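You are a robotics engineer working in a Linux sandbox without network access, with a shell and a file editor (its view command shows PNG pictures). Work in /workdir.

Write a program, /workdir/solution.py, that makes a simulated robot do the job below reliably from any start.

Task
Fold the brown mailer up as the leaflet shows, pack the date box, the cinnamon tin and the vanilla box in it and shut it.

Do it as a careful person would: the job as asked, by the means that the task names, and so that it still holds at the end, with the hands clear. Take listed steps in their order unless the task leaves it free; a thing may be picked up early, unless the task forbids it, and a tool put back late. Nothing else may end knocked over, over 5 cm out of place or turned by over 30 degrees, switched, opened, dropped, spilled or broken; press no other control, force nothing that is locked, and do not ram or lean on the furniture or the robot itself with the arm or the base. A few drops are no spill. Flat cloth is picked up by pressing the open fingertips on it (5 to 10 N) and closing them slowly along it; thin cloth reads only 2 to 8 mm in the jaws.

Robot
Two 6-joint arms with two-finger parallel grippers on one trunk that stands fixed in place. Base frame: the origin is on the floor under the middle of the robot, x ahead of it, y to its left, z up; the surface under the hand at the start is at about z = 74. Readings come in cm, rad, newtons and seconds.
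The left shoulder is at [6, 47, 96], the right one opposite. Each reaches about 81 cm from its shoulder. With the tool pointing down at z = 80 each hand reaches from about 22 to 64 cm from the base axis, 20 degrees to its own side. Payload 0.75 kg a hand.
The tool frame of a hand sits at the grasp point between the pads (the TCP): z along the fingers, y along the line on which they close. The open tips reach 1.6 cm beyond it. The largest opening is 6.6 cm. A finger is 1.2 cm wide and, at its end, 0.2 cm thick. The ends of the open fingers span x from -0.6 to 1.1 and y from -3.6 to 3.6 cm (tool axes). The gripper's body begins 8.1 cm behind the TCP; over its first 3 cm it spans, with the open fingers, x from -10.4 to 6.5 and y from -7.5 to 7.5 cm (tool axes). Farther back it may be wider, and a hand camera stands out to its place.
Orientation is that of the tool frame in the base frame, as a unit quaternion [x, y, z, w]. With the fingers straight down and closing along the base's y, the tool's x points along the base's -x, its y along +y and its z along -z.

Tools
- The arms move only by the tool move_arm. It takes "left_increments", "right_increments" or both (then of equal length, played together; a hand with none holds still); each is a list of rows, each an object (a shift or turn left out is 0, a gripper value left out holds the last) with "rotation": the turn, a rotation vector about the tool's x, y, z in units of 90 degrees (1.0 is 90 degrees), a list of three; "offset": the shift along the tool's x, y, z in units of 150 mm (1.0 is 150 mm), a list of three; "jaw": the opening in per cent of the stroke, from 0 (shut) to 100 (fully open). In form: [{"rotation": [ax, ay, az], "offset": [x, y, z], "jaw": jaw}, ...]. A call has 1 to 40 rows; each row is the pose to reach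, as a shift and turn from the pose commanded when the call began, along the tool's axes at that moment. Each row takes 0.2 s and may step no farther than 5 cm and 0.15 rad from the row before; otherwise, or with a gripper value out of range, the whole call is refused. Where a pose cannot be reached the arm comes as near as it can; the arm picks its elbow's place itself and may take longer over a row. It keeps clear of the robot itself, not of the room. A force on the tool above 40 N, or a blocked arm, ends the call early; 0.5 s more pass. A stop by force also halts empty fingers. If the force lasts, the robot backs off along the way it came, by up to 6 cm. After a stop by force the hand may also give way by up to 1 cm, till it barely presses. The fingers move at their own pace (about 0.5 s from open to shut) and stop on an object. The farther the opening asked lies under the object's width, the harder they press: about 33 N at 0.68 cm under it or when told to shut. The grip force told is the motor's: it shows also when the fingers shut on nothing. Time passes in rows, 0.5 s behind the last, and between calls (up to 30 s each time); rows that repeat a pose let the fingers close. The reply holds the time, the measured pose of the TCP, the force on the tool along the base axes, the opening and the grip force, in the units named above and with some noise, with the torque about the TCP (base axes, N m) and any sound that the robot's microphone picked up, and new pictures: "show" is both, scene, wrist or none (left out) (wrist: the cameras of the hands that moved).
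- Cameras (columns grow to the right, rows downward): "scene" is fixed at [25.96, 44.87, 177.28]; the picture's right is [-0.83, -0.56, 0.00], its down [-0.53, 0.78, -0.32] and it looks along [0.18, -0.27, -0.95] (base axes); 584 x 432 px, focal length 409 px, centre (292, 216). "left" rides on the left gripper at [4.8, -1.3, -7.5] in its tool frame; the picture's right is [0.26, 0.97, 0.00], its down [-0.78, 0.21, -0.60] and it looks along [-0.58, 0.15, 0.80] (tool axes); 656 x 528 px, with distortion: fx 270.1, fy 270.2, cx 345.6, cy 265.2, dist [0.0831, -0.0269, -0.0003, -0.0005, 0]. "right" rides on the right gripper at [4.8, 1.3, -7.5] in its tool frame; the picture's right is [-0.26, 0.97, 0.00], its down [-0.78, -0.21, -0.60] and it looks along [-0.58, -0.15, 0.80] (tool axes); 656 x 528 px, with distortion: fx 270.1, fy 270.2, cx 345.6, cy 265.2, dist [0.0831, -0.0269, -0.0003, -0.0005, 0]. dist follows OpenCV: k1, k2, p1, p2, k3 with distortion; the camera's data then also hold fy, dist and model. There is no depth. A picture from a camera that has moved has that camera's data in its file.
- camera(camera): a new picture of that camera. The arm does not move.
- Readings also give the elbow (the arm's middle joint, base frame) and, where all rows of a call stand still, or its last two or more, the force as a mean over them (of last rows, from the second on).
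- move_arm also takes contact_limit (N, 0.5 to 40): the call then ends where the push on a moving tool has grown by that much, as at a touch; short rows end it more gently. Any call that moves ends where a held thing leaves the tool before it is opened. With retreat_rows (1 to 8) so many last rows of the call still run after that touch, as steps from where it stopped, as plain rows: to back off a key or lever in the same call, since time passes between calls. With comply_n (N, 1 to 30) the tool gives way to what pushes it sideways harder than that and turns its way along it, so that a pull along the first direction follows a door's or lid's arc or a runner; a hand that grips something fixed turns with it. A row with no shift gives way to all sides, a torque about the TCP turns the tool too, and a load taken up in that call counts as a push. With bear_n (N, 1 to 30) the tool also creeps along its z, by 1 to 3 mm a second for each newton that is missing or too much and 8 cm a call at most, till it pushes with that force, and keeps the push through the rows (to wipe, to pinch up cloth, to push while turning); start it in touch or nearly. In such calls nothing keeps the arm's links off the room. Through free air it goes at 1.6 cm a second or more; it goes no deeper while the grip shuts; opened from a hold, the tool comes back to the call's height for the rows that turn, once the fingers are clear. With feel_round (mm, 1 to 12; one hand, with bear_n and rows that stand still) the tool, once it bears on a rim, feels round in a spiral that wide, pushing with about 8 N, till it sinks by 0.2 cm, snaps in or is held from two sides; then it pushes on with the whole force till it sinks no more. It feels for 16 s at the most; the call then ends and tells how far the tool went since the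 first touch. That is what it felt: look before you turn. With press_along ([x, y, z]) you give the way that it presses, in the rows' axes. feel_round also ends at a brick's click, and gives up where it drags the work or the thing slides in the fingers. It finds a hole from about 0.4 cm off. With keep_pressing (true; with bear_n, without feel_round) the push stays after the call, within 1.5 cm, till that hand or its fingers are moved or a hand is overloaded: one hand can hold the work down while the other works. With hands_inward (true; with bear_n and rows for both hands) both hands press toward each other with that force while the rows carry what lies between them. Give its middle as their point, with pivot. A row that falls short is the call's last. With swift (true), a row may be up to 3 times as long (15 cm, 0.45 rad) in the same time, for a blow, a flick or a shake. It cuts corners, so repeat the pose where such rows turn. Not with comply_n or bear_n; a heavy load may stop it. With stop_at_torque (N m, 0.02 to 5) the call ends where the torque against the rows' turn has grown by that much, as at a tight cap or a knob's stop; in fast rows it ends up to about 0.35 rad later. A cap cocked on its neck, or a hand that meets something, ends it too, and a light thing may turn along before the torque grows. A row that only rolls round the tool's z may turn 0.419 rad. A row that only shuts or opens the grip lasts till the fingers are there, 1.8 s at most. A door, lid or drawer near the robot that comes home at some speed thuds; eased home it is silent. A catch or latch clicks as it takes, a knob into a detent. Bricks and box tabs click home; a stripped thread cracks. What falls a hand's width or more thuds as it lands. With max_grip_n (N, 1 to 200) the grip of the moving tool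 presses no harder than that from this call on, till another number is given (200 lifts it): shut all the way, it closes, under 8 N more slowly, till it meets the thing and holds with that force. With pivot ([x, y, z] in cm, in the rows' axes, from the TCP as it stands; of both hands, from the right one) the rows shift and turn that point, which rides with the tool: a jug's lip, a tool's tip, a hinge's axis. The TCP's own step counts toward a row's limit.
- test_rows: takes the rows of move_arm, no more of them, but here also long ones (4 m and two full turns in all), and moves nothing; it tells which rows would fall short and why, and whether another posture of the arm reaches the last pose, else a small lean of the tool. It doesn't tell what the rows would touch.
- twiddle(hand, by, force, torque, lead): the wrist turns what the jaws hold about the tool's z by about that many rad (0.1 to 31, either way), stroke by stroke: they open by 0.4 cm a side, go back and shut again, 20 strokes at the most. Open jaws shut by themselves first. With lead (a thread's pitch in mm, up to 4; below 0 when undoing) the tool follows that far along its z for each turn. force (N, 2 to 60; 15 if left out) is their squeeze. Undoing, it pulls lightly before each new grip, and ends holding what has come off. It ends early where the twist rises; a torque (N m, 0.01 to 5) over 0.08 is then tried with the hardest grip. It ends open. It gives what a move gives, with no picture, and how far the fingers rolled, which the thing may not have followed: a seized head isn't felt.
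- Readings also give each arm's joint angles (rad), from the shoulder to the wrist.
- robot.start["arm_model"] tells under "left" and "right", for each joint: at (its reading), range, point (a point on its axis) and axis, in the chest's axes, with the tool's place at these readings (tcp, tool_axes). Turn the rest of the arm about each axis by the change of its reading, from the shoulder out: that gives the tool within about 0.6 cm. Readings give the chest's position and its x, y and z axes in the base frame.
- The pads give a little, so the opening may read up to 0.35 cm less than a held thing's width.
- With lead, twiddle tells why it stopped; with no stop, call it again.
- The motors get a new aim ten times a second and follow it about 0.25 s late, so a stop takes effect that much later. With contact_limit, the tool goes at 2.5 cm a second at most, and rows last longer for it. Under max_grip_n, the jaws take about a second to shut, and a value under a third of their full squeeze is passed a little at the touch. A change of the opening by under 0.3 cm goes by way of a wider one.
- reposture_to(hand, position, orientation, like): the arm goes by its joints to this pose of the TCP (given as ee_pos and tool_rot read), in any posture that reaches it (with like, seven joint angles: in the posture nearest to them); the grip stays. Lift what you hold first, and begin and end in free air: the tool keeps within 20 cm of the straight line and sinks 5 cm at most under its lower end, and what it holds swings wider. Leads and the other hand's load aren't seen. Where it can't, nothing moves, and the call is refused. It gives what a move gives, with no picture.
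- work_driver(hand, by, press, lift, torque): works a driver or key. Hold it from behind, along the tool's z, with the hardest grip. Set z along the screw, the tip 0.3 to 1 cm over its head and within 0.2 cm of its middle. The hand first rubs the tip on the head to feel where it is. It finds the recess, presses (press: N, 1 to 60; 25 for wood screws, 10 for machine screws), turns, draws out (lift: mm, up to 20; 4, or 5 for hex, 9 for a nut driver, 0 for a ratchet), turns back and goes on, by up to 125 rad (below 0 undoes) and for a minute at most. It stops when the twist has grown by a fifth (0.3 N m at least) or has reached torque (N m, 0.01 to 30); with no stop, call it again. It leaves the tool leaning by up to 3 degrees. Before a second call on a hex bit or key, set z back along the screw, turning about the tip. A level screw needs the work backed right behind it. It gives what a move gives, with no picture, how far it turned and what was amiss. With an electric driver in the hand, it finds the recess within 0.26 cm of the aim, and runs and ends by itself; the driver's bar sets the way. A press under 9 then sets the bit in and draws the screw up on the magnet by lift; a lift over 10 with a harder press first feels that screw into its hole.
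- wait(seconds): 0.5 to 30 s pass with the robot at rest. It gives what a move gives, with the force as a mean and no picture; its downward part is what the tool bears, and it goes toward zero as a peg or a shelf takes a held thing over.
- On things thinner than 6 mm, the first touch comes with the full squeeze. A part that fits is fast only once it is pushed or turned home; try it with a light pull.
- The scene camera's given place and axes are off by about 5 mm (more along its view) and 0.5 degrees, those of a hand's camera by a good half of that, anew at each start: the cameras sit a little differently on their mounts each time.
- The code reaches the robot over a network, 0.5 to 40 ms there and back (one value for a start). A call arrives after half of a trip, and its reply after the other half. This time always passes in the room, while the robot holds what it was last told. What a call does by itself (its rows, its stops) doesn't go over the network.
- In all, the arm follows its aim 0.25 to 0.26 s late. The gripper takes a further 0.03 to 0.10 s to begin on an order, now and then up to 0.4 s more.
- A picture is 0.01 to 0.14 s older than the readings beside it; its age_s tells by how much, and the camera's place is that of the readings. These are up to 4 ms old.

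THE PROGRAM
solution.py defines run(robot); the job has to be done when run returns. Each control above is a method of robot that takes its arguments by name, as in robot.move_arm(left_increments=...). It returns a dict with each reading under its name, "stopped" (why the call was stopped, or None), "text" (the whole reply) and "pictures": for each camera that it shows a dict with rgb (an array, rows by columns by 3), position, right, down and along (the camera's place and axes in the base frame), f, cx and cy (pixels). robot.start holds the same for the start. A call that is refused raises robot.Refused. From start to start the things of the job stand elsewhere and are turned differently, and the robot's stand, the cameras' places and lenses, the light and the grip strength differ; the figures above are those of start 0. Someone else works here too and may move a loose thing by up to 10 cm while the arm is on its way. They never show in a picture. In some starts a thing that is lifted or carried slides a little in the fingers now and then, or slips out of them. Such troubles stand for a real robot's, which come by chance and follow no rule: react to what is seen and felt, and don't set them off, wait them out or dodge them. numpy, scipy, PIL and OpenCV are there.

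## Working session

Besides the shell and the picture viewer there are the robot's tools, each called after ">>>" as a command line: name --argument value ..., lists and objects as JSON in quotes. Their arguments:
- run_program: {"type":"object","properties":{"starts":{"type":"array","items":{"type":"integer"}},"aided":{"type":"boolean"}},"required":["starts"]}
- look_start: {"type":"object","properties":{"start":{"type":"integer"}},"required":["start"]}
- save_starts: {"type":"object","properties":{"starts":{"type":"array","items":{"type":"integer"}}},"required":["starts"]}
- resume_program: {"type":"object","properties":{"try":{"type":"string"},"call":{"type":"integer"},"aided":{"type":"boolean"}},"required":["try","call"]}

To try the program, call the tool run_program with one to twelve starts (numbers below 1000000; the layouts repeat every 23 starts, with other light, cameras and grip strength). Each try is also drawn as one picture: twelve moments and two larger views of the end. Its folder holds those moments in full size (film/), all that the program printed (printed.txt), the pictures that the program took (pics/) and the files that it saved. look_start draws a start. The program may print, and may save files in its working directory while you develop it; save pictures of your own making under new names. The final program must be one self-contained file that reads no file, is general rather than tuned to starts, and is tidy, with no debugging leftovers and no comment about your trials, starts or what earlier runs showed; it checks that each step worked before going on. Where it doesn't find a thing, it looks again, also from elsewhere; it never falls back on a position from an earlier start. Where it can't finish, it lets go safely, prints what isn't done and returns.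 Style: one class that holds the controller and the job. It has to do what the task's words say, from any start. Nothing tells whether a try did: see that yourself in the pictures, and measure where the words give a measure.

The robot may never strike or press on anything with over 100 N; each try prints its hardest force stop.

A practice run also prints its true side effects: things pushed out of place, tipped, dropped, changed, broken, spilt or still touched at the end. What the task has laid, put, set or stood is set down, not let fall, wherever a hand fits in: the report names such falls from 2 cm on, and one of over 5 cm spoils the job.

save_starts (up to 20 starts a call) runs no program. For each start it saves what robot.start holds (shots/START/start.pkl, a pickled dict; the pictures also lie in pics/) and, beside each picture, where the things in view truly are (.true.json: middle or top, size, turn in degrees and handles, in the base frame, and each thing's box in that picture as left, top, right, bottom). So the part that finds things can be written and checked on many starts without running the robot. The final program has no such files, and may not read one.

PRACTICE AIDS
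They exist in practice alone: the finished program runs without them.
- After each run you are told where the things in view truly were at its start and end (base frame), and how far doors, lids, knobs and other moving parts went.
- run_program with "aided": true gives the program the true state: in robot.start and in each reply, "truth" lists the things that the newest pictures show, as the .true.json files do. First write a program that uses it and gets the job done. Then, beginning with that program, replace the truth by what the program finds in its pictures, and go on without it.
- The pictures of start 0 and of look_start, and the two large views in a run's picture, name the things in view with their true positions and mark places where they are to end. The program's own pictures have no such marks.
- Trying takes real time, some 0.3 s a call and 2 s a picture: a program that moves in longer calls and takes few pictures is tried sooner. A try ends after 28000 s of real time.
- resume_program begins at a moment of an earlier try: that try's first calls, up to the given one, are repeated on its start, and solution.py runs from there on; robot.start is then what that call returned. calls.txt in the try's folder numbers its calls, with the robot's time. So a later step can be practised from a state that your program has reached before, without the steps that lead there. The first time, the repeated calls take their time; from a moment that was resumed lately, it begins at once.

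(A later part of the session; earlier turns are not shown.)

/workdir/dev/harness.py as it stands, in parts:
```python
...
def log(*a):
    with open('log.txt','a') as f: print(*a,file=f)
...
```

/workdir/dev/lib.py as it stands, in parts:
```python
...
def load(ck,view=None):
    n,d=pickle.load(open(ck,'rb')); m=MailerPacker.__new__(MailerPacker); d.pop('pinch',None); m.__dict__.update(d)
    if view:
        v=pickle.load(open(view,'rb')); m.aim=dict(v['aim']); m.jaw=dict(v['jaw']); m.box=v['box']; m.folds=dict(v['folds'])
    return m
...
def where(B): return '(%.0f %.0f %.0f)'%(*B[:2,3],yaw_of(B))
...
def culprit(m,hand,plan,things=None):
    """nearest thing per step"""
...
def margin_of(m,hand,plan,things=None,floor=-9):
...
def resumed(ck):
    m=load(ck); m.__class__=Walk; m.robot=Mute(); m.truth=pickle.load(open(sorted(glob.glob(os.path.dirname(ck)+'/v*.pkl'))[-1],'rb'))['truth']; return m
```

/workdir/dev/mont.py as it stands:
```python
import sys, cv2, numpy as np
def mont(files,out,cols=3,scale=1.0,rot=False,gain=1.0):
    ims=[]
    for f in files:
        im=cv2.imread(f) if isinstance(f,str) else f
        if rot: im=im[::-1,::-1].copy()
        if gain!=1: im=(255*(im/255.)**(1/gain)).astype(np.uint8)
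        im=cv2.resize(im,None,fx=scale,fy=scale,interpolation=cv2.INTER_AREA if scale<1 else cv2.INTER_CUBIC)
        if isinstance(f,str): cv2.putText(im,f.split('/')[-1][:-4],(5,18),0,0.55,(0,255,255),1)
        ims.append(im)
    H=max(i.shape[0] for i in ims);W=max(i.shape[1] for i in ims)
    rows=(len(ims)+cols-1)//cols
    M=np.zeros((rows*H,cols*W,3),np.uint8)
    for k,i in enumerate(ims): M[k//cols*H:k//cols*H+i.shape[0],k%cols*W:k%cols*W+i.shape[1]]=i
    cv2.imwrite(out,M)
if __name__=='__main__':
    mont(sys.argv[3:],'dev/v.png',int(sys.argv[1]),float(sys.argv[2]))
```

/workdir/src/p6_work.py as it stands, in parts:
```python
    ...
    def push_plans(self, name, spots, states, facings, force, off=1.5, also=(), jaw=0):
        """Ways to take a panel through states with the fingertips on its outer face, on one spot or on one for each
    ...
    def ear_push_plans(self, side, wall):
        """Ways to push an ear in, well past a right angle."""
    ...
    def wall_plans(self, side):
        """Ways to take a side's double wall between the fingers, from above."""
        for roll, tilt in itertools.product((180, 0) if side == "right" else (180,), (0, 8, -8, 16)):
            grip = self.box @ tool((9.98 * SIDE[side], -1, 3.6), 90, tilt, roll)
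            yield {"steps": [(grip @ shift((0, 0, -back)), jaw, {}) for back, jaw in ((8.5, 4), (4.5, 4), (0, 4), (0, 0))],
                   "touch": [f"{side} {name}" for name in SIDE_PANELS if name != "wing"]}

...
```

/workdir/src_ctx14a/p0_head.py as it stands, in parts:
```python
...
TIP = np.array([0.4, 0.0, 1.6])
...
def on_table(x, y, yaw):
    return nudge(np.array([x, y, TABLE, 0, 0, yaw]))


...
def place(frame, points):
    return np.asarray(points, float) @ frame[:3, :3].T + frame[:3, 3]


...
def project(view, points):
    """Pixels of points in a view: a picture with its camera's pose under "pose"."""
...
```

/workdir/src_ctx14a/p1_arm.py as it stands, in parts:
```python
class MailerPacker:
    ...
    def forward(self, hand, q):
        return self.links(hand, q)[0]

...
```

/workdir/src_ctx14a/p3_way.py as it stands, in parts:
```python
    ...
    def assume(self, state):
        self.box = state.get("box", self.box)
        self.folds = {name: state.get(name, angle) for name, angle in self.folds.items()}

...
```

>>> resume_program --try "runs/063_start28" --call 421 --aided true

```text
start 28: the program ran to its end; ended at 840 s after 47 calls; force stops 0; side effects: none; picture: runs/069_start28/film.png
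truly, at the start (base frame, cm): brown mailer middle [36.3, 28.6, 74.1], turned -66.0 degrees; date box middle [59.5, -12.3, 76.4], turned 81.0 degrees; brown mailer inside top [36.7, 28.8, 74.3], turned -66.0 degrees; cinnamon tin middle [51.0, -11.4, 76.4], turned 84.0 degrees; vanilla box middle [43.4, -10.7, 76.4], turned 87.0 degrees; brown mailer back wall middle [45.3, 32.5, 74.1], turned to -0.0 degrees (shut 90.0, open 0.0); brown mailer right back ear middle [50.3, 20.8, 74.1], turned to 0.0 degrees (shut 90.0, open 0.0); brown mailer right outer wall middle [41.9, 15.8, 74.1], turned to 0.0 degrees (shut 90.0, open 0.0); brown mailer right wall top middle [43.5, 12.1, 74.1], turned to 0.0 degrees (shut 90.0, open 0.0); brown mailer lid middle [54.1, 36.4, 74.1], turned to -0.0 degrees (shut 90.0, open 0.0); brown mailer front wall middle [27.3, 24.7, 74.1], turned to 0.0 degrees (shut 90.0, open 0.0); brown mailer right lid wing middle [58.9, 25.4, 74.1], turned to 0.0 degrees (shut 90.0, open 0.0); brown mailer right front ear middle [32.5, 13.1, 74.1], turned to -0.0 degrees (shut 90.0, open 0.0); brown mailer left back ear middle [40.1, 44.2, 74.1], turned to 0.0 degrees (shut 90.0, open 0.0); brown mailer right inner wall middle [45.1, 8.5, 74.1], turned to 0.0 degrees (shut 90.0, open 0.0); brown mailer left outer wall middle [30.7, 41.5, 74.1], turned to 0.0 degrees (shut 90.0, open 0.0)
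truly, at the end (base frame, cm): red napkin middle [60.3, 71.3, 77.5]; blue tea towel middle [65.6, 74.4, 75.9]
truly, parts that move: brown mailer back wall turns from 90 (shut) to 0 (open) degrees: -0 at the start, -0 to 91.1 on the way, 91.1 at the end; brown mailer right back ear turns from 90 (shut) to 0 (open) degrees: 0 at the start, 0 to 0 on the way, 0 at the end; brown mailer right outer wall turns from 90 (shut) to 0 (open) degrees: 0 at the start, 0 to 0 on the way, 0 at the end; brown mailer right wall top turns from 90 (shut) to 0 (open) degrees: 0 at the start, 0 to 81 on the way, 81 at the end; brown mailer lid turns from 90 (shut) to 0 (open) degrees: -0 at the start, -1 to 91.2 on the way, 91.2 at the end; brown mailer front wall turns from 90 (shut) to 0 (open) degrees: 0 at the start, 0 to 89 on the way, 88.8 at the end; brown mailer right lid wing turns from 90 (shut) to 0 (open) degrees: 0 at the start, 0 to 87.4 on the way, 87.3 at the end; brown mailer right front ear turns from 90 (shut) to 0 (open) degrees: -0 at the start, -0 to -0 on the way, -0 at the end
The mailer is folded, packed and shut.
```

View /workdir/runs/069_start28/film.png

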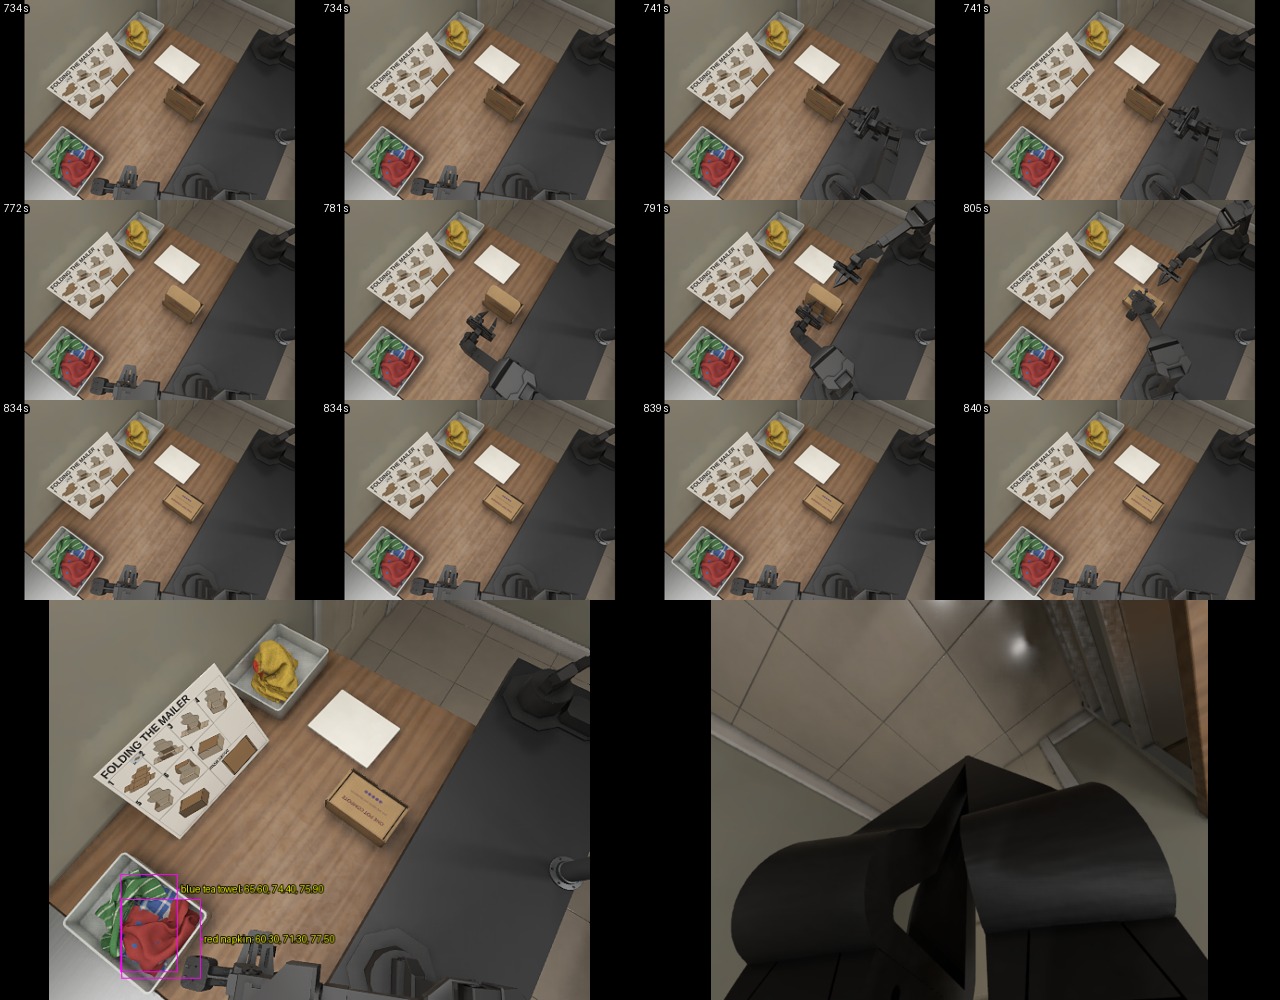

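```bash
cd /workdir; cut -c1-200 runs/069_start28/log.txt; cat dev/s1.out
```

```text
   [427] begin (32.6 10.7 -5) moved [-0.3 -0.1  0. ] [0. 0. 0.] 
   [440] observe_lid (32.7 11.8 -5) moved [-0.2  1.   0. ] [0. 0. 0.] lid=1 flap=39
   [440] lid scan (32.7 11.8 -5) lid=1 flap=39 {'lid': 1.2, 'flap': None} 
   [444] begin (32.7 11.8 -5) moved [0. 0. 0.] [0. 0. 0.]   ERR [-0.1 -0.3  0. ] [0. 0. 0.] flap 45 not 39
   [450] begin (32.8 12.2 -5) moved [0.  0.4 0. ] [0. 0. 0.]   ERR [ 0.   0.5 -0.1] [0. 0. 1.] flap 45 not 39
   [453] tucked l tip [ 0.1 -1.9 11.5] err [0.1 0.1 0.2] F [-3.1  4.7  4.5] w 4.99
   [453] tucked r tip [ 0.1 -5.2  8.5] err [ 0.1 -0.2 -0.3] F [ 0.6 -2.5  0.1] w 0.02
   [455] observe_lid (33.0 11.7 -5) moved [ 0.2 -0.1  0. ] [0. 0. 0.] lid=67 flap=85
   [455] lid scan (33.0 11.7 -5) lid=67 flap=85 {'lid': 64.1, 'flap': None} [-0.  0.]
   [467] observe_lid (32.8 11.6 -5) moved [ 0.1 -0.2  0. ] [0. 0. 0.] lid=89 flap=64
   [467] lid scan (32.8 11.6 -5) lid=89 flap=64 {'lid': None, 'flap': None} 
== ck s10 call 467 t=834
   [468] t=834.3 peek end  
(5, 30, 60, 60, 0, 10.2) [0.4 0.4 0.4 0.4 0.4]
(15, 30, 60, 60, 0, 10.2) [0.4 0.4 0.4 0.4 0.4]
(-15, 30, 60, 60, 0, 10.2) [0.4 0.4 0.4 0.4 0.4]
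(-5, 30, 60, 60, 0, 10.2) [0.4 0.4 0.4 0.4 0.4]
(15, 20, 60, 60, -90, 10.2) [0.3 0.3 0.3 0.3 0.3]
(5, 20, 60, 60, -90, 10.2) [0.3 0.3 0.3 0.3 0.3]
(-5, 20, 60, 60, -90, 10.2) [0.2 0.2 0.2 0.2 0.2]
(-15, 20, 60, 60, -90, 10.2) [-0. -0. -0. -0. -0.]
(15, 45, 65, 45, 135, 10.2) [-0. -0. -0. -0. -0.]
(15, 20, 60, 60, 180, 10.2) [-0.1 -0.1 -0.1 -0.1 -0.1]
(5, 45, 65, 45, 135, 10.2) [-0.1 -0.1 -0.1 -0.1 -0.1]
(5, 20, 60, 60, 180, 10.2) [-0.1 -0.1 -0.1 -0.1 -0.1]
(15, 45, 50, 50, 135, 10.2) [-0.1 -0.1 -0.1 -0.1 -0.1]
(5, 45, 50, 50, 135, 10.2) [-0.1 -0.1 -0.1 -0.1 -0.1]
(-5, 45, 50, 50, 135, 10.2) [-0.1 -0.1 -0.1 -0.1 -0.1]
(-15, 45, 50, 50, 135, 10.2) [-0.1 -0.1 -0.1 -0.1 -0.1]
(15, 30, 60, 60, 180, 10.2) [-0.1 -0.1 -0.1 -0.1 -0.1]
(5, 30, 60, 60, 180, 10.2) [-0.1 -0.1 -0.1 -0.1 -0.1]
(-5, 45, 65, 45, 135, 10.2) [-0.1 -0.1 -0.1 -0.1 -0.1]
(-5, 20, 60, 60, 180, 10.2) [-0.1 -0.1 -0.1 -0.1 -0.1]
(-5, 30, 60, 60, 180, 10.2) [-0.1 -0.1 -0.1 -0.1 -0.1]
(-15, 20, 60, 60, 180, 10.2) [-0.1 -0.1 -0.1 -0.1 -0.1]
(-15, 30, 60, 60, 180, 10.2) [-0.1 -0.1 -0.1 -0.1 -0.1]
(-15, 45, 65, 45, 135, 10.2) [-0.1 -0.1 -0.1 -0.1 -0.1]
(5, 20, 60, 60, 0, 10.2) [-0.2 -0.2 -0.2 -0.2 -0.2]
(-5, 20, 60, 60, 0, 10.2) [-0.2 -0.2 -0.2 -0.2 -0.2]
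(15, 20, 60, 60, 0, 10.2) [-0.2 -0.2 -0.2 -0.2 -0.2]
(-15, 20, 60, 60, 0, 10.2) [-0.2 -0.2 -0.2 -0.2 -0.2]
(-5, 30, 70, 55, 0, 10.2) [-0.2 -0.2 -0.2 -0.2 -0.2]
(-15, 30, 70, 55, 0, 10.2) [-0.2 -0.2 -0.2 -0.2 -0.2]
[((-5, 30, 50, 50, 180, 10.2), array([-0.3, -0.3, -0.3, -0.3, -0.3])), ((5, 30, 50, 50, 180, 10.2), array([-0.3, -0.3, -0.3, -0.3, -0.3])), ((15, 30, 50, 50, 180, 10.2), array([-0.3, -0.3, -0.3, -0.3, -0.3])), ((15, 30, 50, 50, -90, 10.2), array([-0.6, -0.6, -0.6, -0.6, -0.6])), ((5, 30, 50, 50, -90, 10.2), array([-0.6, -0.6, -0.6, -0.6, -0.6])), ((-5, 30, 50, 50, -90, 10.2), array([-0.6, -0.6, -0.6, -0.6, -0.6])), ((-5, 30, 50, 50, 135, 10.2), array([-0.7, -0.7, -0.7, -0.7, -0.7])), ((15, 30, 50, 50, 135, 10.2), array([-0.7, -0.7, -0.7, -0.7, -0.7])), ((5, 30, 50, 50, 135, 10.2), array([-0.7, -0.7, -0.7, -0.7, -0.7])), ((5, 30, 50, 50, 90, 10.2), array([-0.8, -0.8, -0.8, -0.8, -0.8])), ((-5, 30, 50, 50, 90, 10.2), array([-0.8, -0.8, -0.8, -0.8, -0.8])), ((15, 30, 50, 50, 90, 10.2), array([-0.8, -0.8, -0.8, -0.8, -0.8])), ((15, 30, 50, 50, 0, 10.2), array([-0.8, -0.8, -0.8, -0.8, -0.8])), ((5, 30, 50, 50, 0, 10.2), array([-0.8, -0.8, -0.8, -0.8, -0.8])), ((-5, 30, 50, 50, 0, 10.2), array([-0.8, -0.8, -0.8, -0.8, -0.8]))]
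```

```bash
cd /workdir/dev; cat > t.py <<'EOF'
from lib import *
for f in sorted(glob.glob('../runs/063_start28/v*.pkl'))[28:]+sorted(glob.glob('../runs/069_start28/v*.pkl')):
    d=pickle.load(open(f,'rb')); T=d['truth']
    print(f[-8:],d['tag'][:12],d['locked'],' '.join('%s=%.0f'%(n[13:].replace('right ','R').replace('left ','L').replace(' ',''),T[n]['now']) for n in sorted(d['new']) if 'now' in T[n] and n.startswith('brown') and ('outer' in n or 'ear' in n or 'inner' in n or 'top' in n)))
EOF
python3 t.py | awk 'NR%3==0' | cut -c1-220; ls ../runs/069_start28 | head -30; python3 - <<'EOF'
import pickle
d=pickle.load(open('/workdir/runs/063_start28/v261.pkl','rb'))
for n,t in d['truth'].items():
    if 'right' in n: print(t)
EOF
```

```text
v188.pkl raise_flap [] Lbackear=89 Lfrontear=95 Rbackear=-17 Rfrontear=-1 Rinnerwall=1 Routerwall=0 Rwalltop=1
v236.pkl bring_to ['left'] Rbackear=-20 Rfrontear=-1 Rinnerwall=1 Routerwall=0 Rwalltop=1
v252.pkl fold_ear ['left'] Lbackear=90 Lfrontear=90 Linnerwall=100 Louterwall=90 Lwalltop=80 Rbackear=93 Rfrontear=-1
v274.pkl raise_flap ['left'] Lbackear=90 Lfrontear=90 Linnerwall=99 Louterwall=90 Lwalltop=80 Rbackear=93 Rfrontear=90
v293.pkl fold_wing ['left', 'right'] Lbackear=90 Lfrontear=90 Linnerwall=99 Louterwall=90 Lwalltop=80 Rfrontear=90 Rinnerwall=99 Rwalltop=80
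v316.pkl begin ['left', 'right'] Lfrontear=90 Linnerwall=99 Lwalltop=80 Rfrontear=90 Rinnerwall=99 Routerwall=90 Rwalltop=81
v333.pkl fold_wing ['left', 'right'] Lfrontear=90 Linnerwall=99 Louterwall=90 Lwalltop=80 Rbackear=90 Rfrontear=90 Rinnerwall=99 Routerwall=90 Rwalltop=81
v345.pkl take ['left', 'right'] 
v364.pkl check_packed ['left', 'right'] Linnerwall=99 Louterwall=90 Lwalltop=80 Rinnerwall=99 Rwalltop=81
v375.pkl take ['left', 'right'] Rbackear=90 Rfrontear=90 Rinnerwall=99 Routerwall=90 Rwalltop=81
v393.pkl pack ['left', 'right'] 
v411.pkl pack ['left', 'right'] Lfrontear=90 Linnerwall=99 Louterwall=90 Lwalltop=80 Rwalltop=81
v427.pkl begin ['left', 'right'] Lbackear=90 Lfrontear=90 Linnerwall=99 Louterwall=90 Lwalltop=80
v450.pkl begin ['left', 'right'] Lbackear=90 Linnerwall=99 Lwalltop=80 Rbackear=90 Rinnerwall=99 Rwalltop=81
v475.pkl recover ['left', 'right'] 
v490.pkl recover ['left', 'right'] 
v499.pkl recover ['left', 'right'] 
v444.pkl begin ['left', 'right'] Linnerwall=98 Lwalltop=82
v467.pkl observe_lid ['left', 'right'] 
calls.txt
ck_s10.pkl
film
film.png
log.pkl
log.txt
pics
printed.txt
solution.py
v427.pkl
v440.pkl
v444.pkl
v450.pkl
v455.pkl
v467.pkl
v468.pkl
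{'name': 'brown mailer right back ear', 'centre': [36.3, 28.8, 77.9], 'handles': [[38.3, 27.7, 77.7]], 'moves': 'turns', 'axis': [0.07, -0.04, -1.0], 'pivot': [33.9, 30.2, 77.9], 'now': 93.0, 'shut_open': [90.0, 0.0]}
{'name': 'brown mailer right outer wall', 'centre': [41.5, 30.9, 74.2], 'moves': 'turns', 'axis': [0.89, -0.45, 0.0], 'pivot': [39.8, 27.6, 74.2], 'now': 0.0, 'shut_open': [90.0, 0.0]}
{'name': 'brown mailer right wall top', 'centre': [43.3, 34.5, 74.2], 'moves': 'turns', 'axis': [0.89, -0.45, 0.0], 'pivot': [43.1, 34.1, 74.2], 'now': 0.5, 'shut_open': [90.0, 0.0]}
{'name': 'brown mailer right lid wing', 'centre': [34.2, 32.2, 87.4], 'handles': [[35.4, 34.8, 88.6]], 'moves': 'turns', 'axis': [0.07, -0.04, -1.0], 'pivot': [32.9, 29.8, 87.2], 'now': 0.9, 'shut_open': [90.0, 0.0]}
{'name': 'brown mailer right front ear', 'centre': [42.8, 25.8, 77.7], 'handles': [[40.8, 26.7, 77.4]], 'moves': 'turns', 'axis': [0.01, -0.01, 1.0], 'pivot': [45.3, 24.5, 77.9], 'now': 90.1, 'shut_open': [90.0, 0.0]}
{'name': 'brown mailer right inner wall', 'centre': [45.0, 38.0, 74.2], 'handles': [[46.3, 40.5, 74.3]], 'moves': 'turns', 'axis': [0.89, -0.45, 0.0], 'pivot': [43.4, 34.7, 74.2], 'now': 0.7, 'shut_open': [90.0, 0.0]}
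```

```bash
cd /workdir/dev; cat > t.py <<'EOF'
from lib import *
for s,a,b in ((26,161,174),(50,159,171),(28,162,172),(23,150,159)):
    R='../runs/063_start%d'%s; d=pickle.load(open(f'{R}/v{a:03d}.pkl','rb')); m=resumed(R+'/ck_s2.pkl'); m.box=d['box']; m.folds=dict(d['folds']); m.aim=dict(d['aim']); m.jaw=dict(d['jaw']); B=np.linalg.inv(m.box)
    print(s,where(m.box),'back',m.folds['back'])
    for n,h,sent,q,w,way,push,aim,wd in pickle.load(open(R+'/log.pkl','rb')):
        if a<=n<=b and h=='left':
            T=B@m.forward(h,q+m.zero[h]); A=B@m.forward(h,aim+m.zero[h]); print('  ',n,'tip',place(T,TIP),'aim',place(A,TIP),'x',T[:3,0],'z',T[:3,2],'F',(B[:3,:3]@w[:3]).round(1))
    for p in m.ear_push_plans('left','back'):
        print('   ',culprit(m,'left',p))
        print('       92:',culprit(m,'left',dict(p,steps=[(f,j,dict(st,back=90)) for f,j,st in p['steps']])))
EOF
OMP_NUM_THREADS=1 python3 t.py
```

```text
26 (38 22 -96) back 75.78045148150873
   162 tip [-37.61 -10.66  25.93] aim [-37.61 -10.49  26.  ] x [ 0.51 -0.85 -0.08] z [-0.05  0.07 -1.  ] F [-0.4  0.7  0.3]
   167 tip [-6.47  4.15  4.88] aim [-6.01  3.74  4.71] x [-0.52  0.86  0.  ] z [ 0.66  0.4  -0.64] F [-3.5 -1.   4.1]
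   169 tip [-12.47   2.9    4.88] aim [-12.58   2.86   4.9 ] x [-0.09  1.    0.  ] z [ 0.76  0.07 -0.65] F [ 1.2 -1.5  1.2]
   170 tip [-17.85   2.3    9.18] aim [-17.92   2.36   9.4 ] x [-0.09  1.   -0.  ] z [ 0.76  0.07 -0.64] F [ 0.1  0.6 -2.2]
    lee 0.35 things -1.5 | things -0.4 | things -0.4 | things -0.8 | things -0.4 | things 0.3 | things 2.2 | Lwing 1.8 | Lwing 1.1 | Lwing 0.7 | Lwing 0.4
       92: lee 0.35 things -1.5 | things -0.4 | things -0.4 | things -0.8 | things -0.4 | Lwing 0.2 | Lwing -0.4 | Lwing 0.4 | Lwing 0.2 | Lwing -0.1 | Lwing -0.7
    lee 0.43 things -1.8 | things -0.3 | things -0.5 | things -0.9 | things 0.6 | Lwing 2.1 | Linner 2.4 | Lwing 2.2 | Lwing 1.4 | Lwing 0.8 | Lwing 0.4
       92: lee 0.43 things -1.8 | things -0.3 | things -0.5 | things -0.9 | things 0.6 | Lwing 0.4 | Lwing -0.0 | Lwing 0.6 | Lwing 0.5 | Lwing 0.0 | Lwing -0.7
    lee 0.37 things 1.1 | Lwing 1.4 | Lwing 1.2 | Lwing 1.0 | Lwing 2.0 | Lwing 1.7 | Lwing 1.2 | Lwing 0.5 | Lwing 0.9 | Lwing 0.9 | Lwing 0.7
       92: lee 0.37 things 1.1 | Lwing 1.9 | Lwing 1.7 | Lwing 1.2 | Lwing 0.7 | Lwing 0.2 | Lwing 0.7 | Lwing -0.2 | Lwing -1.0 | Lwing -1.4 | Lwing -1.3
    lee 0.44 things 1.5 | Lwing 1.2 | Lwing 1.4 | Lwing 1.4 | Lwing 2.4 | Lwing 2.2 | Lwing 1.8 | Lwing 1.0 | Lwing 1.1 | Lwing 1.0 | Lwing 0.7
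       92: lee 0.44 things 1.5 | Lwing 2.0 | Lwing 1.2 | Lwing 1.1 | Lwing 0.8 | Lwing 0.4 | Lwing 1.0 | Lwing 0.1 | Lwing -0.9 | Lwing -1.3 | Lwing -1.3
50 (38 20 -96) back 74.81134157315068
   160 tip [-39.04 -10.76  25.94] aim [-39.1  -10.65  26.  ] x [ 0.51 -0.85 -0.09] z [-0.04  0.07 -1.  ] F [-0.8  2.2  0.8]
   164 tip [-6.1   4.54  4.59] aim [-5.97  4.49  4.71] x [-0.5   0.87 -0.  ] z [ 0.66  0.38 -0.64] F [-0.9  0.3  0.8]
   166 tip [-12.5    3.64   4.91] aim [-12.49   3.61   4.91] x [-0.08  1.    0.  ] z [ 0.76  0.06 -0.65] F [ 0.4 -2.3  1.2]
   167 tip [-17.75   3.11   9.  ] aim [-17.83   3.16   9.41] x [-0.08  1.   -0.  ] z [ 0.76  0.06 -0.65] F [ 0.2 -0.2 -1.4]
    lee 0.35 things -2.9 | things -2.3 | things -2.2 | things -0.9 | things 0.9 | Lwing 2.4 | Linner 2.5 | Lwing 2.0 | Lwing 1.4 | Lwing 0.8 | Lwing 0.7
       92: lee 0.35 things -2.9 | things -2.3 | things -2.2 | things -0.9 | Lwing 0.7 | Lwing 0.2 | Lwing 0.2 | Lwing 0.6 | Lwing 0.5 | Lwing -0.0 | Lwing -0.6
    lee 0.43 things -2.4 | things -1.7 | things -1.0 | Lwing 1.5 | Lwing 1.8 | Linner 2.7 | Linner 2.5 | Linner 2.4 | Lwing 1.7 | Lwing 1.0 | Lwing 0.7
       92: lee 0.43 things -2.4 | things -1.7 | things -1.0 | Lwing 1.1 | Lwing 0.9 | Lwing 0.4 | Lwing 0.5 | Lwing 0.9 | Lwing 0.7 | Lwing 0.1 | Lwing -0.6
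    lee 0.37 things -0.2 | Lwing 1.4 | Lwing 0.8 | things 1.6 | Lwing 2.1 | Lwing 1.8 | Lwing 1.2 | Lwing 1.2 | Lwing 1.4 | Lwing 1.5 | Lwing 1.1
       92: lee 0.37 things -0.2 | Lwing 1.6 | Lwing 1.6 | Lwing 1.0 | Lwing 0.6 | Lwing 0.6 | Lwing 0.7 | Lwing -0.1 | Lwing -1.0 | Lwing -0.9 | Lwing -0.9
    lee 0.45 things -0.4 | Lwing 1.4 | Lwing 1.2 | Lwing 1.9 | Lwing 2.7 | Lwing 2.4 | Lwing 1.8 | Lwing 1.6 | Lwing 1.7 | Lwing 1.6 | Lwing 1.1
       92: lee 0.45 things -0.4 | Lwing 1.3 | Lwing 1.2 | Lwing 1.1 | Lwing 0.8 | Lwing 0.9 | Lwing 1.1 | Lwing 0.2 | Lwing -0.8 | Lwing -0.8 | Lwing -0.9
28 (38 27 -90) back 76.82652011676436
   163 tip [-33.06  -6.6   25.98] aim [-33.   -6.5  26. ] x [ 0.42 -0.9  -0.09] z [-0.04  0.08 -1.  ] F [-0.9  2.4 -0.1]
   167 tip [-6.28  4.46  4.72] aim [-6.13  4.53  4.7 ] x [0.56 0.31 0.77] z [ 0.68  0.36 -0.64] F [-1.3 -0.9  1.9]
   169 tip [-12.61   3.69   4.93] aim [-12.58   3.72   4.91] x [0.63 0.13 0.76] z [ 0.75  0.16 -0.65] F [ 0.9 -1.9  1.2]
   170 tip [-17.78   2.59   9.18] aim [-17.83   2.65   9.41] x [0.63 0.13 0.77] z [ 0.75  0.15 -0.64] F [ 0.7 -0.6 -1.4]
    lee 0.41 things -1.7 | things -1.2 | things -0.3 | Lwing 0.9 | Lwing 1.3 | Lwing 2.3 | Lwing 2.3 | Lwing 1.8 | Lwing 1.1 | Lwing 0.7 | Lwing 0.6
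       92: lee 0.41 things -1.7 | things -1.2 | things -0.3 | Lwing 0.9 | Lwing 0.6 | Lwing 0.1 | Lwing 0.4 | Lwing 0.8 | Lwing 0.6 | Lwing 0.1 | Lwing -0.5
    lee 0.48 things 1.6 | Lwing 1.5 | Lwing 1.2 | Lwing 1.4 | Lwing 1.7 | Lwing 2.5 | Linner 2.4 | Lwing 2.2 | Lwing 1.5 | Lwing 0.9 | Lwing 0.6
       92: lee 0.48 things 1.6 | Lwing 1.2 | Lwing 1.3 | Lwing 1.0 | Lwing 0.8 | Lwing 0.4 | Lwing 0.6 | Lwing 0.9 | Lwing 0.8 | Lwing 0.2 | Lwing -0.5
    lee 0.43 things 1.0 | Lwing 1.4 | Lwing 0.9 | Lwing 1.5 | Lwing 1.9 | Lwing 1.6 | Lwing 1.1 | Lwing 1.0 | Lwing 1.2 | Lwing 1.3 | Lwing 0.9
       92: lee 0.43 things 1.0 | Lwing 1.8 | Lwing 1.5 | Lwing 0.9 | Lwing 0.5 | Lwing 0.8 | Lwing 0.6 | Lwing -0.2 | Lwing -0.9 | Lwing -0.9 | Lwing -0.8
    lee 0.50 things 2.5 | Lwing 1.5 | Lwing 1.2 | Lwing 1.8 | Lwing 2.5 | Lwing 2.2 | Lwing 1.7 | Lwing 1.4 | Lwing 1.5 | Lwing 1.4 | Lwing 0.9
       92: lee 0.50 things 2.5 | Lwing 1.2 | Lwing 1.3 | Lwing 1.0 | Lwing 0.8 | Lwing 1.0 | Lwing 1.0 | Lwing 0.1 | Lwing -0.7 | Lwing -0.7 | Lwing -0.8
23 (36 29 -102) back 74.94379930499159
   151 tip [-29.35 -10.94  25.9 ] aim [-29.39 -10.85  26.  ] x [ 0.6  -0.8  -0.09] z [-0.05  0.07 -1.  ] F [-0.4  0.8  0.1]
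   154 tip [-5.95  4.7   4.47] aim [-5.96  4.81  4.66] x [0.56 0.32 0.77] z [ 0.67  0.38 -0.64] F [-1.4  1.2 -1.6]
   156 tip [-12.32   3.82   4.82] aim [-12.41   3.89   4.85] x [0.64 0.05 0.77] z [ 0.76  0.06 -0.64] F [ 1.5 -2.1  1.2]
   157 tip [-17.72   3.42   9.05] aim [-17.76   3.47   9.35] x [0.64 0.05 0.77] z [ 0.76  0.06 -0.64] F [ 0.5 -0.2 -1.9]
    lee 0.31 things 0.8 | Lwing 1.5 | Lwing 0.9 | Lwing 1.0 | Lwing 1.6 | Lwing 2.4 | Linner 2.4 | Lwing 1.9 | Lwing 1.3 | Lwing 0.8 | Lwing 0.7
       92: lee 0.31 things 0.8 | Lwing 1.8 | Lwing 1.6 | Lwing 1.0 | Lwing 0.6 | Lwing 0.1 | Lwing 0.3 | Lwing 0.6 | Lwing 0.5 | Lwing -0.0 | Lwing -0.6
    lee 0.38 things 1.1 | Lwing 1.5 | Lwing 1.2 | Lwing 1.5 | Lwing 1.9 | Linner 2.7 | Linner 2.5 | Linner 2.4 | Lwing 1.7 | Lwing 1.0 | Lwing 0.7
       92: lee 0.38 things 1.1 | Lwing 1.1 | Lwing 1.3 | Lwing 1.0 | Lwing 0.8 | Lwing 0.3 | Lwing 0.6 | Lwing 0.8 | Lwing 0.7 | Lwing 0.1 | Lwing -0.6
    lee 0.33 things 4.1 | Lwing 1.4 | Lwing 0.8 | Lwing 1.8 | Lwing 2.0 | Lwing 1.7 | Lwing 1.2 | Lwing 1.2 | Lwing 1.4 | Lwing 1.5 | Lwing 1.1
       92: lee 0.33 things 4.1 | Lwing 1.7 | Lwing 1.6 | Lwing 1.0 | Lwing 0.6 | Lwing 0.6 | Lwing 0.6 | Lwing -0.2 | Lwing -1.0 | Lwing -0.9 | Lwing -0.9
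    lee 0.40 things 4.4 | Lwing 1.5 | Lwing 1.2 | Lwing 2.1 | Lwing 2.6 | Lwing 2.3 | Lwing 1.7 | Lwing 1.6 | Lwing 1.7 | Lwing 1.6 | Lwing 1.1
       92: lee 0.40 things 4.4 | Lwing 1.1 | Lwing 1.2 | Lwing 1.0 | Lwing 0.8 | Lwing 1.0 | Lwing 1.0 | Lwing 0.2 | Lwing -0.8 | Lwing -0.8 | Lwing -0.9
```

```bash
cd /workdir/dev; cat > t.py <<'EOF'
from lib import *
import cv2
ims=[]
for s,a in ((26,161),(50,159),(28,162)):
    R='../runs/063_start%d'%s; d=pickle.load(open(f'{R}/v{a:03d}.pkl','rb')); m=resumed(R+'/ck_s2.pkl'); v=d['view']; im=cv2.resize(v['rgb'],None,fx=1.5,fy=1.5).copy()
    F=m.fixtures; print(s,len(F),F[:,:2].min(0),F[:,:2].max(0))
    for p in project(v,F[::3,:3]): cv2.circle(im,tuple(np.int32(p*1.5)),2,(255,0,255),-1)
    ims.append(im[150:,:560])
cv2.imwrite('v.png',np.hstack(ims)[...,::-1])
EOF
OMP_NUM_THREADS=1 python3 t.py
```

```text
26 252 [47.6 20. ] [75.8 67.1]
50 231 [52.4 20. ] [75.8 64.1]
28 189 [52.7 20. ] [75.8 66.8]
```

View /workdir/dev/v.png

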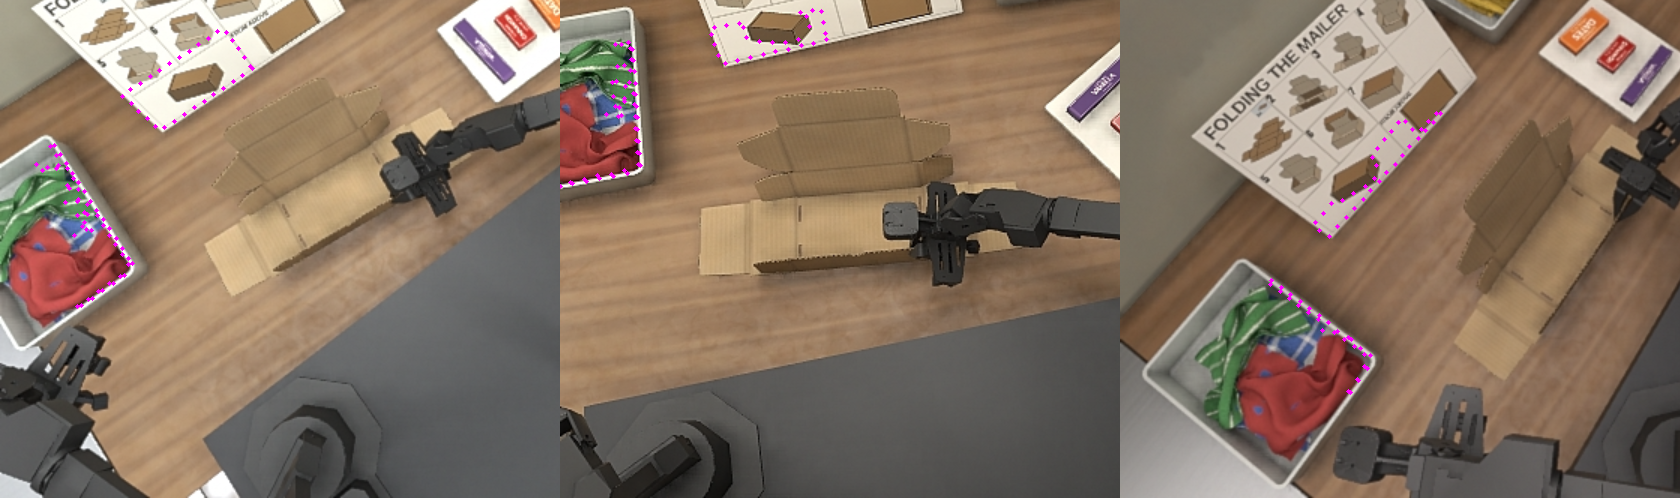

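```bash
cd /workdir/dev; cat > s1.py <<'EOF'
from lib import *
from multiprocessing import Pool
M={s:resumed('../runs/063_start%d/ck_s2.pkl'%s) for s in (26,50,28)}
spots=[(26,(37.9,21.3,-96)),(50,(38.6,19.7,-96)),(28,(38.5,27,-92))]
def plans(m,first,last,t0,t1,roll,v,u):
    ear='left back ear'
    facings=[((-first,t0,roll),(last,t1,roll))]
    states=[{ear:a} for a in np.linspace(m.folds[ear],149,9)]
    return list(m.push_plans(ear,(-u,v),states,facings,2.0))[0]
def setup(s,sp):
    m=M[s]; m.assume({'front':90,'back':79,'left back ear':6,'right back ear':-15,'left wing':4,'box':on_table(*sp[:2],np.radians(sp[2]))}); return m
def f(a):
    out=[]
    for s,sp in spots:
        m=setup(s,sp); p=plans(m,*a); w=9
        for b in (87,75):
            q=dict(p,steps=[(fr,j,dict(s,back=b)) for fr,j,s in p['steps']])
            mm,lw=margin_of(m,'left',q,m.clutter,-1.5); w=min(w,mm)
            if w<-1.5: break
        out.append(w)
        if min(out)<-1.2: return -9,a,out
    return min(out),a,out
if __name__=='__main__':
    A=[(fi,la,t0,t1,r,v,14.6) for fi in (5,-5,-15,-25) for la in (20,30,40) for t0,t1 in ((50,50),(40,50),(30,50),(40,58),(30,58),(50,58),(40,40),(20,50)) for r in (180,160,200) for v in (10.2,9.2)]
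    with Pool(2) as p: R=p.map(f,A,4)
    R.sort(key=lambda r:-r[0])
    for r in R[:30]: print(r[1],np.round(r[2],1))
    for r in R[:4]:
        m=setup(*spots[0]); p=plans(m,*r[1]); print(r[1],culprit(m,'left',dict(p,steps=[(fr,j,dict(s,back=87)) for fr,j,s in p['steps']]),m.clutter))
EOF
time OMP_NUM_THREADS=1 python3 s1.py
cat > t.py <<'EOF'
from lib import *
R='../runs/063_start28'
for n,side,wall in ((172,'left','front'),(244,'right','back'),(252,'right','front')):
    d=pickle.load(open(f'{R}/v{n:03d}.pkl','rb')); m=resumed(R+'/ck_s2.pkl'); m.box=d['box']; m.folds=dict(d['folds']); m.aim=dict(d['aim']); m.jaw=dict(d['jaw'])
    print(side,wall,m.folds['back'])
    for p in m.ear_push_plans(side,wall): print('   ',culprit(m,'left',p))
m=resumed('../runs/063_start23/ck_s3.pkl'); print(where(m.box))
for p in m.wall_plans('left'): print(culprit(m,'left',p))
EOF
OMP_NUM_THREADS=1 python3 t.py
```

```text
(-25, 30, 50, 58, 180, 10.2, 14.6) [0.4 0.4 0.4]
(-25, 30, 50, 50, 180, 9.2, 14.6) [0.3 0.3 0.3]
(-25, 20, 50, 58, 180, 10.2, 14.6) [0.3 0.3 0.3]
(-15, 20, 50, 58, 160, 9.2, 14.6) [-0.1 -0.1 -0.1]
(-25, 20, 50, 58, 160, 9.2, 14.6) [-0.1 -0.1 -0.1]
(-15, 30, 40, 40, 160, 10.2, 14.6) [-0.2 -0.2 -0.2]
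(-15, 40, 40, 40, 160, 10.2, 14.6) [-0.2 -0.2 -0.2]
(-25, 20, 50, 58, 180, 9.2, 14.6) [-0.2 -0.2 -0.2]
(-5, 40, 40, 40, 160, 10.2, 14.6) [-0.2 -0.2 -0.2]
(-15, 20, 40, 58, 180, 9.2, 14.6) [-0.2 -0.2 -0.2]
(-15, 30, 40, 50, 180, 9.2, 14.6) [-0.2 -0.2 -0.2]
(-15, 40, 40, 40, 180, 9.2, 14.6) [-0.2 -0.2 -0.2]
(-25, 30, 50, 50, 180, 10.2, 14.6) [-0.2 -0.2 -0.2]
(-5, 20, 40, 58, 160, 9.2, 14.6) [-0.2 -0.2 -0.2]
(-5, 40, 40, 40, 160, 9.2, 14.6) [-0.2 -0.2 -0.2]
(-15, 20, 40, 58, 160, 9.2, 14.6) [-0.3 -0.3 -0.3]
(-15, 30, 40, 40, 160, 9.2, 14.6) [-0.3 -0.3 -0.3]
(-15, 40, 40, 40, 160, 9.2, 14.6) [-0.3 -0.3 -0.3]
(-15, 40, 40, 50, 200, 10.2, 14.6) [-0.3 -0.3 -0.3]
(5, 20, 40, 58, 160, 9.2, 14.6) [-0.3 -0.3 -0.3]
(-15, 20, 40, 50, 180, 9.2, 14.6) [-0.3 -0.3 -0.3]
(-25, 20, 50, 50, 180, 9.2, 14.6) [-0.3 -0.3 -0.3]
(-25, 30, 40, 40, 160, 10.2, 14.6) [-0.3 -0.3 -0.3]
(-25, 40, 40, 40, 160, 10.2, 14.6) [-0.3 -0.3 -0.3]
(-25, 20, 40, 58, 160, 10.2, 14.6) [-0.3 -0.3 -0.3]
(-15, 20, 40, 58, 160, 10.2, 14.6) [-0.3 -0.3 -0.3]
(-15, 20, 50, 58, 160, 10.2, 14.6) [-0.3 -0.3 -0.3]
(-25, 20, 50, 58, 160, 10.2, 14.6) [-0.3 -0.3 -0.3]
(5, 20, 40, 58, 160, 10.2, 14.6) [-0.3 -0.3 -0.3]
(-5, 20, 40, 58, 160, 10.2, 14.6) [-0.3 -0.3 -0.3]
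(-25, 30, 50, 58, 180, 10.2, 14.6) lee 0.57 things 1.6 | Lwing 0.4 | Lwing 0.9 | Lwing 1.4 | Linner 1.6 | Lwing 1.6 | Linner 1.6 | Linner 1.5 | Lfront ear 1.1 | Lfront ear 0.5 | Lfront ear 0.4
(-25, 30, 50, 50, 180, 9.2, 14.6) lee 0.53 things 1.1 | Lwing 0.3 | Lwing 0.6 | Lwing 1.4 | Linner 1.4 | Lwing 1.3 | Linner 1.7 | Lfront ear 1.4 | Lfront ear 1.1 | Lfront ear 0.7 | Lwing 0.4
(-25, 20, 50, 58, 180, 10.2, 14.6) lee 0.57 things 1.6 | Lwing 0.4 | Lwing 0.9 | Lwing 1.4 | Lwing 1.7 | Lwing 1.4 | Linner 1.6 | Linner 1.4 | Linner 1.1 | Lfront ear 0.7 | Lwing 0.3
(-15, 20, 50, 58, 160, 9.2, 14.6) lee 0.50 things 1.8 | none 1.0 | Lwing 0.5 | Lwing 1.2 | none 1.5 | Linner 1.2 | Linner 0.8 | Lwing 0.4 | Lwing 0.5 | Linner 0.3 | Lwing -0.1
left front 77.56078685062258
    lee 0.49 none 5.6 | none 1.7 | none 2.6 | Louter 3.2 | Louter 3.1 | front 2.9 | Lback ear 2.3 | Lback ear 1.8 | Lback ear 1.7 | Lback ear 1.8 | front 1.5
    lee 0.53 none 6.2 | none 2.7 | Louter 3.2 | Louter 3.3 | Louter 3.2 | front 2.9 | Lback ear 2.5 | Lback ear 1.8 | Lback ear 1.6 | Lback ear 1.7 | front 1.5
    lee 0.50 none 6.1 | Louter 3.3 | Louter 3.3 | Louter 3.2 | Lwing 2.3 | Lwing 1.2 | Lwing -0.4 | Lwing -1.2 | Lwing -1.6 | Lwing -1.1 | Lwing -0.7
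    lee 0.54 front 6.5 | Louter 3.2 | Louter 3.2 | Lwing 2.9 | Lwing 1.4 | Lwing 0.1 | Lwing -1.0 | Lwing -1.5 | Lwing -1.8 | Lwing -1.4 | Lwing -0.7
right back 85.56137759612653
    lee 0.46 Rwing 4.1 | Rwing 0.9 | Rwing 1.1 | Rwing 1.2 | Rwing 1.0 | Rwing 0.7 | Rwing 1.9 | Rinner 2.0 | Rwing 1.7 | Rwing 0.9 | Rwing 0.4
    lee 0.45 Rwing 3.4 | Rwing 0.6 | Rwing 0.6 | Rwing 1.2 | Rwing 1.2 | Rwing 1.0 | Rinner 1.9 | Rinner 1.9 | Rfront ear 1.7 | Rwing 1.1 | Rwing 0.4
    lee 0.48 Rwing 4.4 | Rwing 1.7 | Rwing 1.0 | Rwing 1.1 | Rwing 0.9 | Rwing 1.2 | Rwing 2.4 | Rwing 2.2 | Rfront ear 1.0 | Rfront ear 0.3 | Rwing 0.1
    lee 0.47 Rwing 3.6 | Rwing 1.6 | Rwing 0.6 | Rwing 1.2 | Rwing 1.2 | Rwing 1.5 | Rwing 2.4 | Rfront ear 2.0 | Rfront ear 0.8 | Rfront ear 0.2 | Rwing 0.1
right front 85.56137759612653
    lee 0.37 Rwing 6.4 | Router 3.4 | Router 3.3 | Router 3.2 | Rwing 2.1 | Rwing 1.2 | Rwing -0.2 | Rwing -1.8 | Rwing -1.9 | Rwing -1.8 | Rwing -1.9
    lee 0.45 Rwing 5.1 | Router 3.2 | Router 3.2 | Rwing 1.7 | Rwing 1.1 | Rwing 0.2 | Rwing -1.0 | Rwing -1.9 | Rwing -1.8 | Rwing -1.8 | Rwing -1.9
    lee 0.35 things 5.2 | Router 3.4 | Router 3.3 | Router 3.2 | Router 3.3 | Rback ear 2.9 | Rback ear 1.9 | Rback ear 1.4 | Rback ear 1.2 | Rback ear 1.3 | Rwing 1.5
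    lee 0.43 things 5.3 | Router 3.2 | Router 3.2 | Router 3.1 | Router 3.2 | front 3.0 | Rwing 2.0 | Rwing 1.3 | Rwing 1.0 | Rwing 1.1 | Rwing 1.5
(37 28 -104)
lee -0.12 Lwing 2.2 | Lwing 1.7 | Lwing 1.4 | Lwing 1.4
lee -0.11 Lwing 4.0 | Lwing 3.0 | Lwing 2.4 | Lwing 2.4
lee -0.12 flap -0.1 | Lwing -0.1 | Lwing 0.1 | Lwing 0.1
lee -0.09 front 3.8 | front 2.9 | front 2.0 | front 2.0
real	0m36.758s
user	1m10.565s
sys	0m0.217s
```

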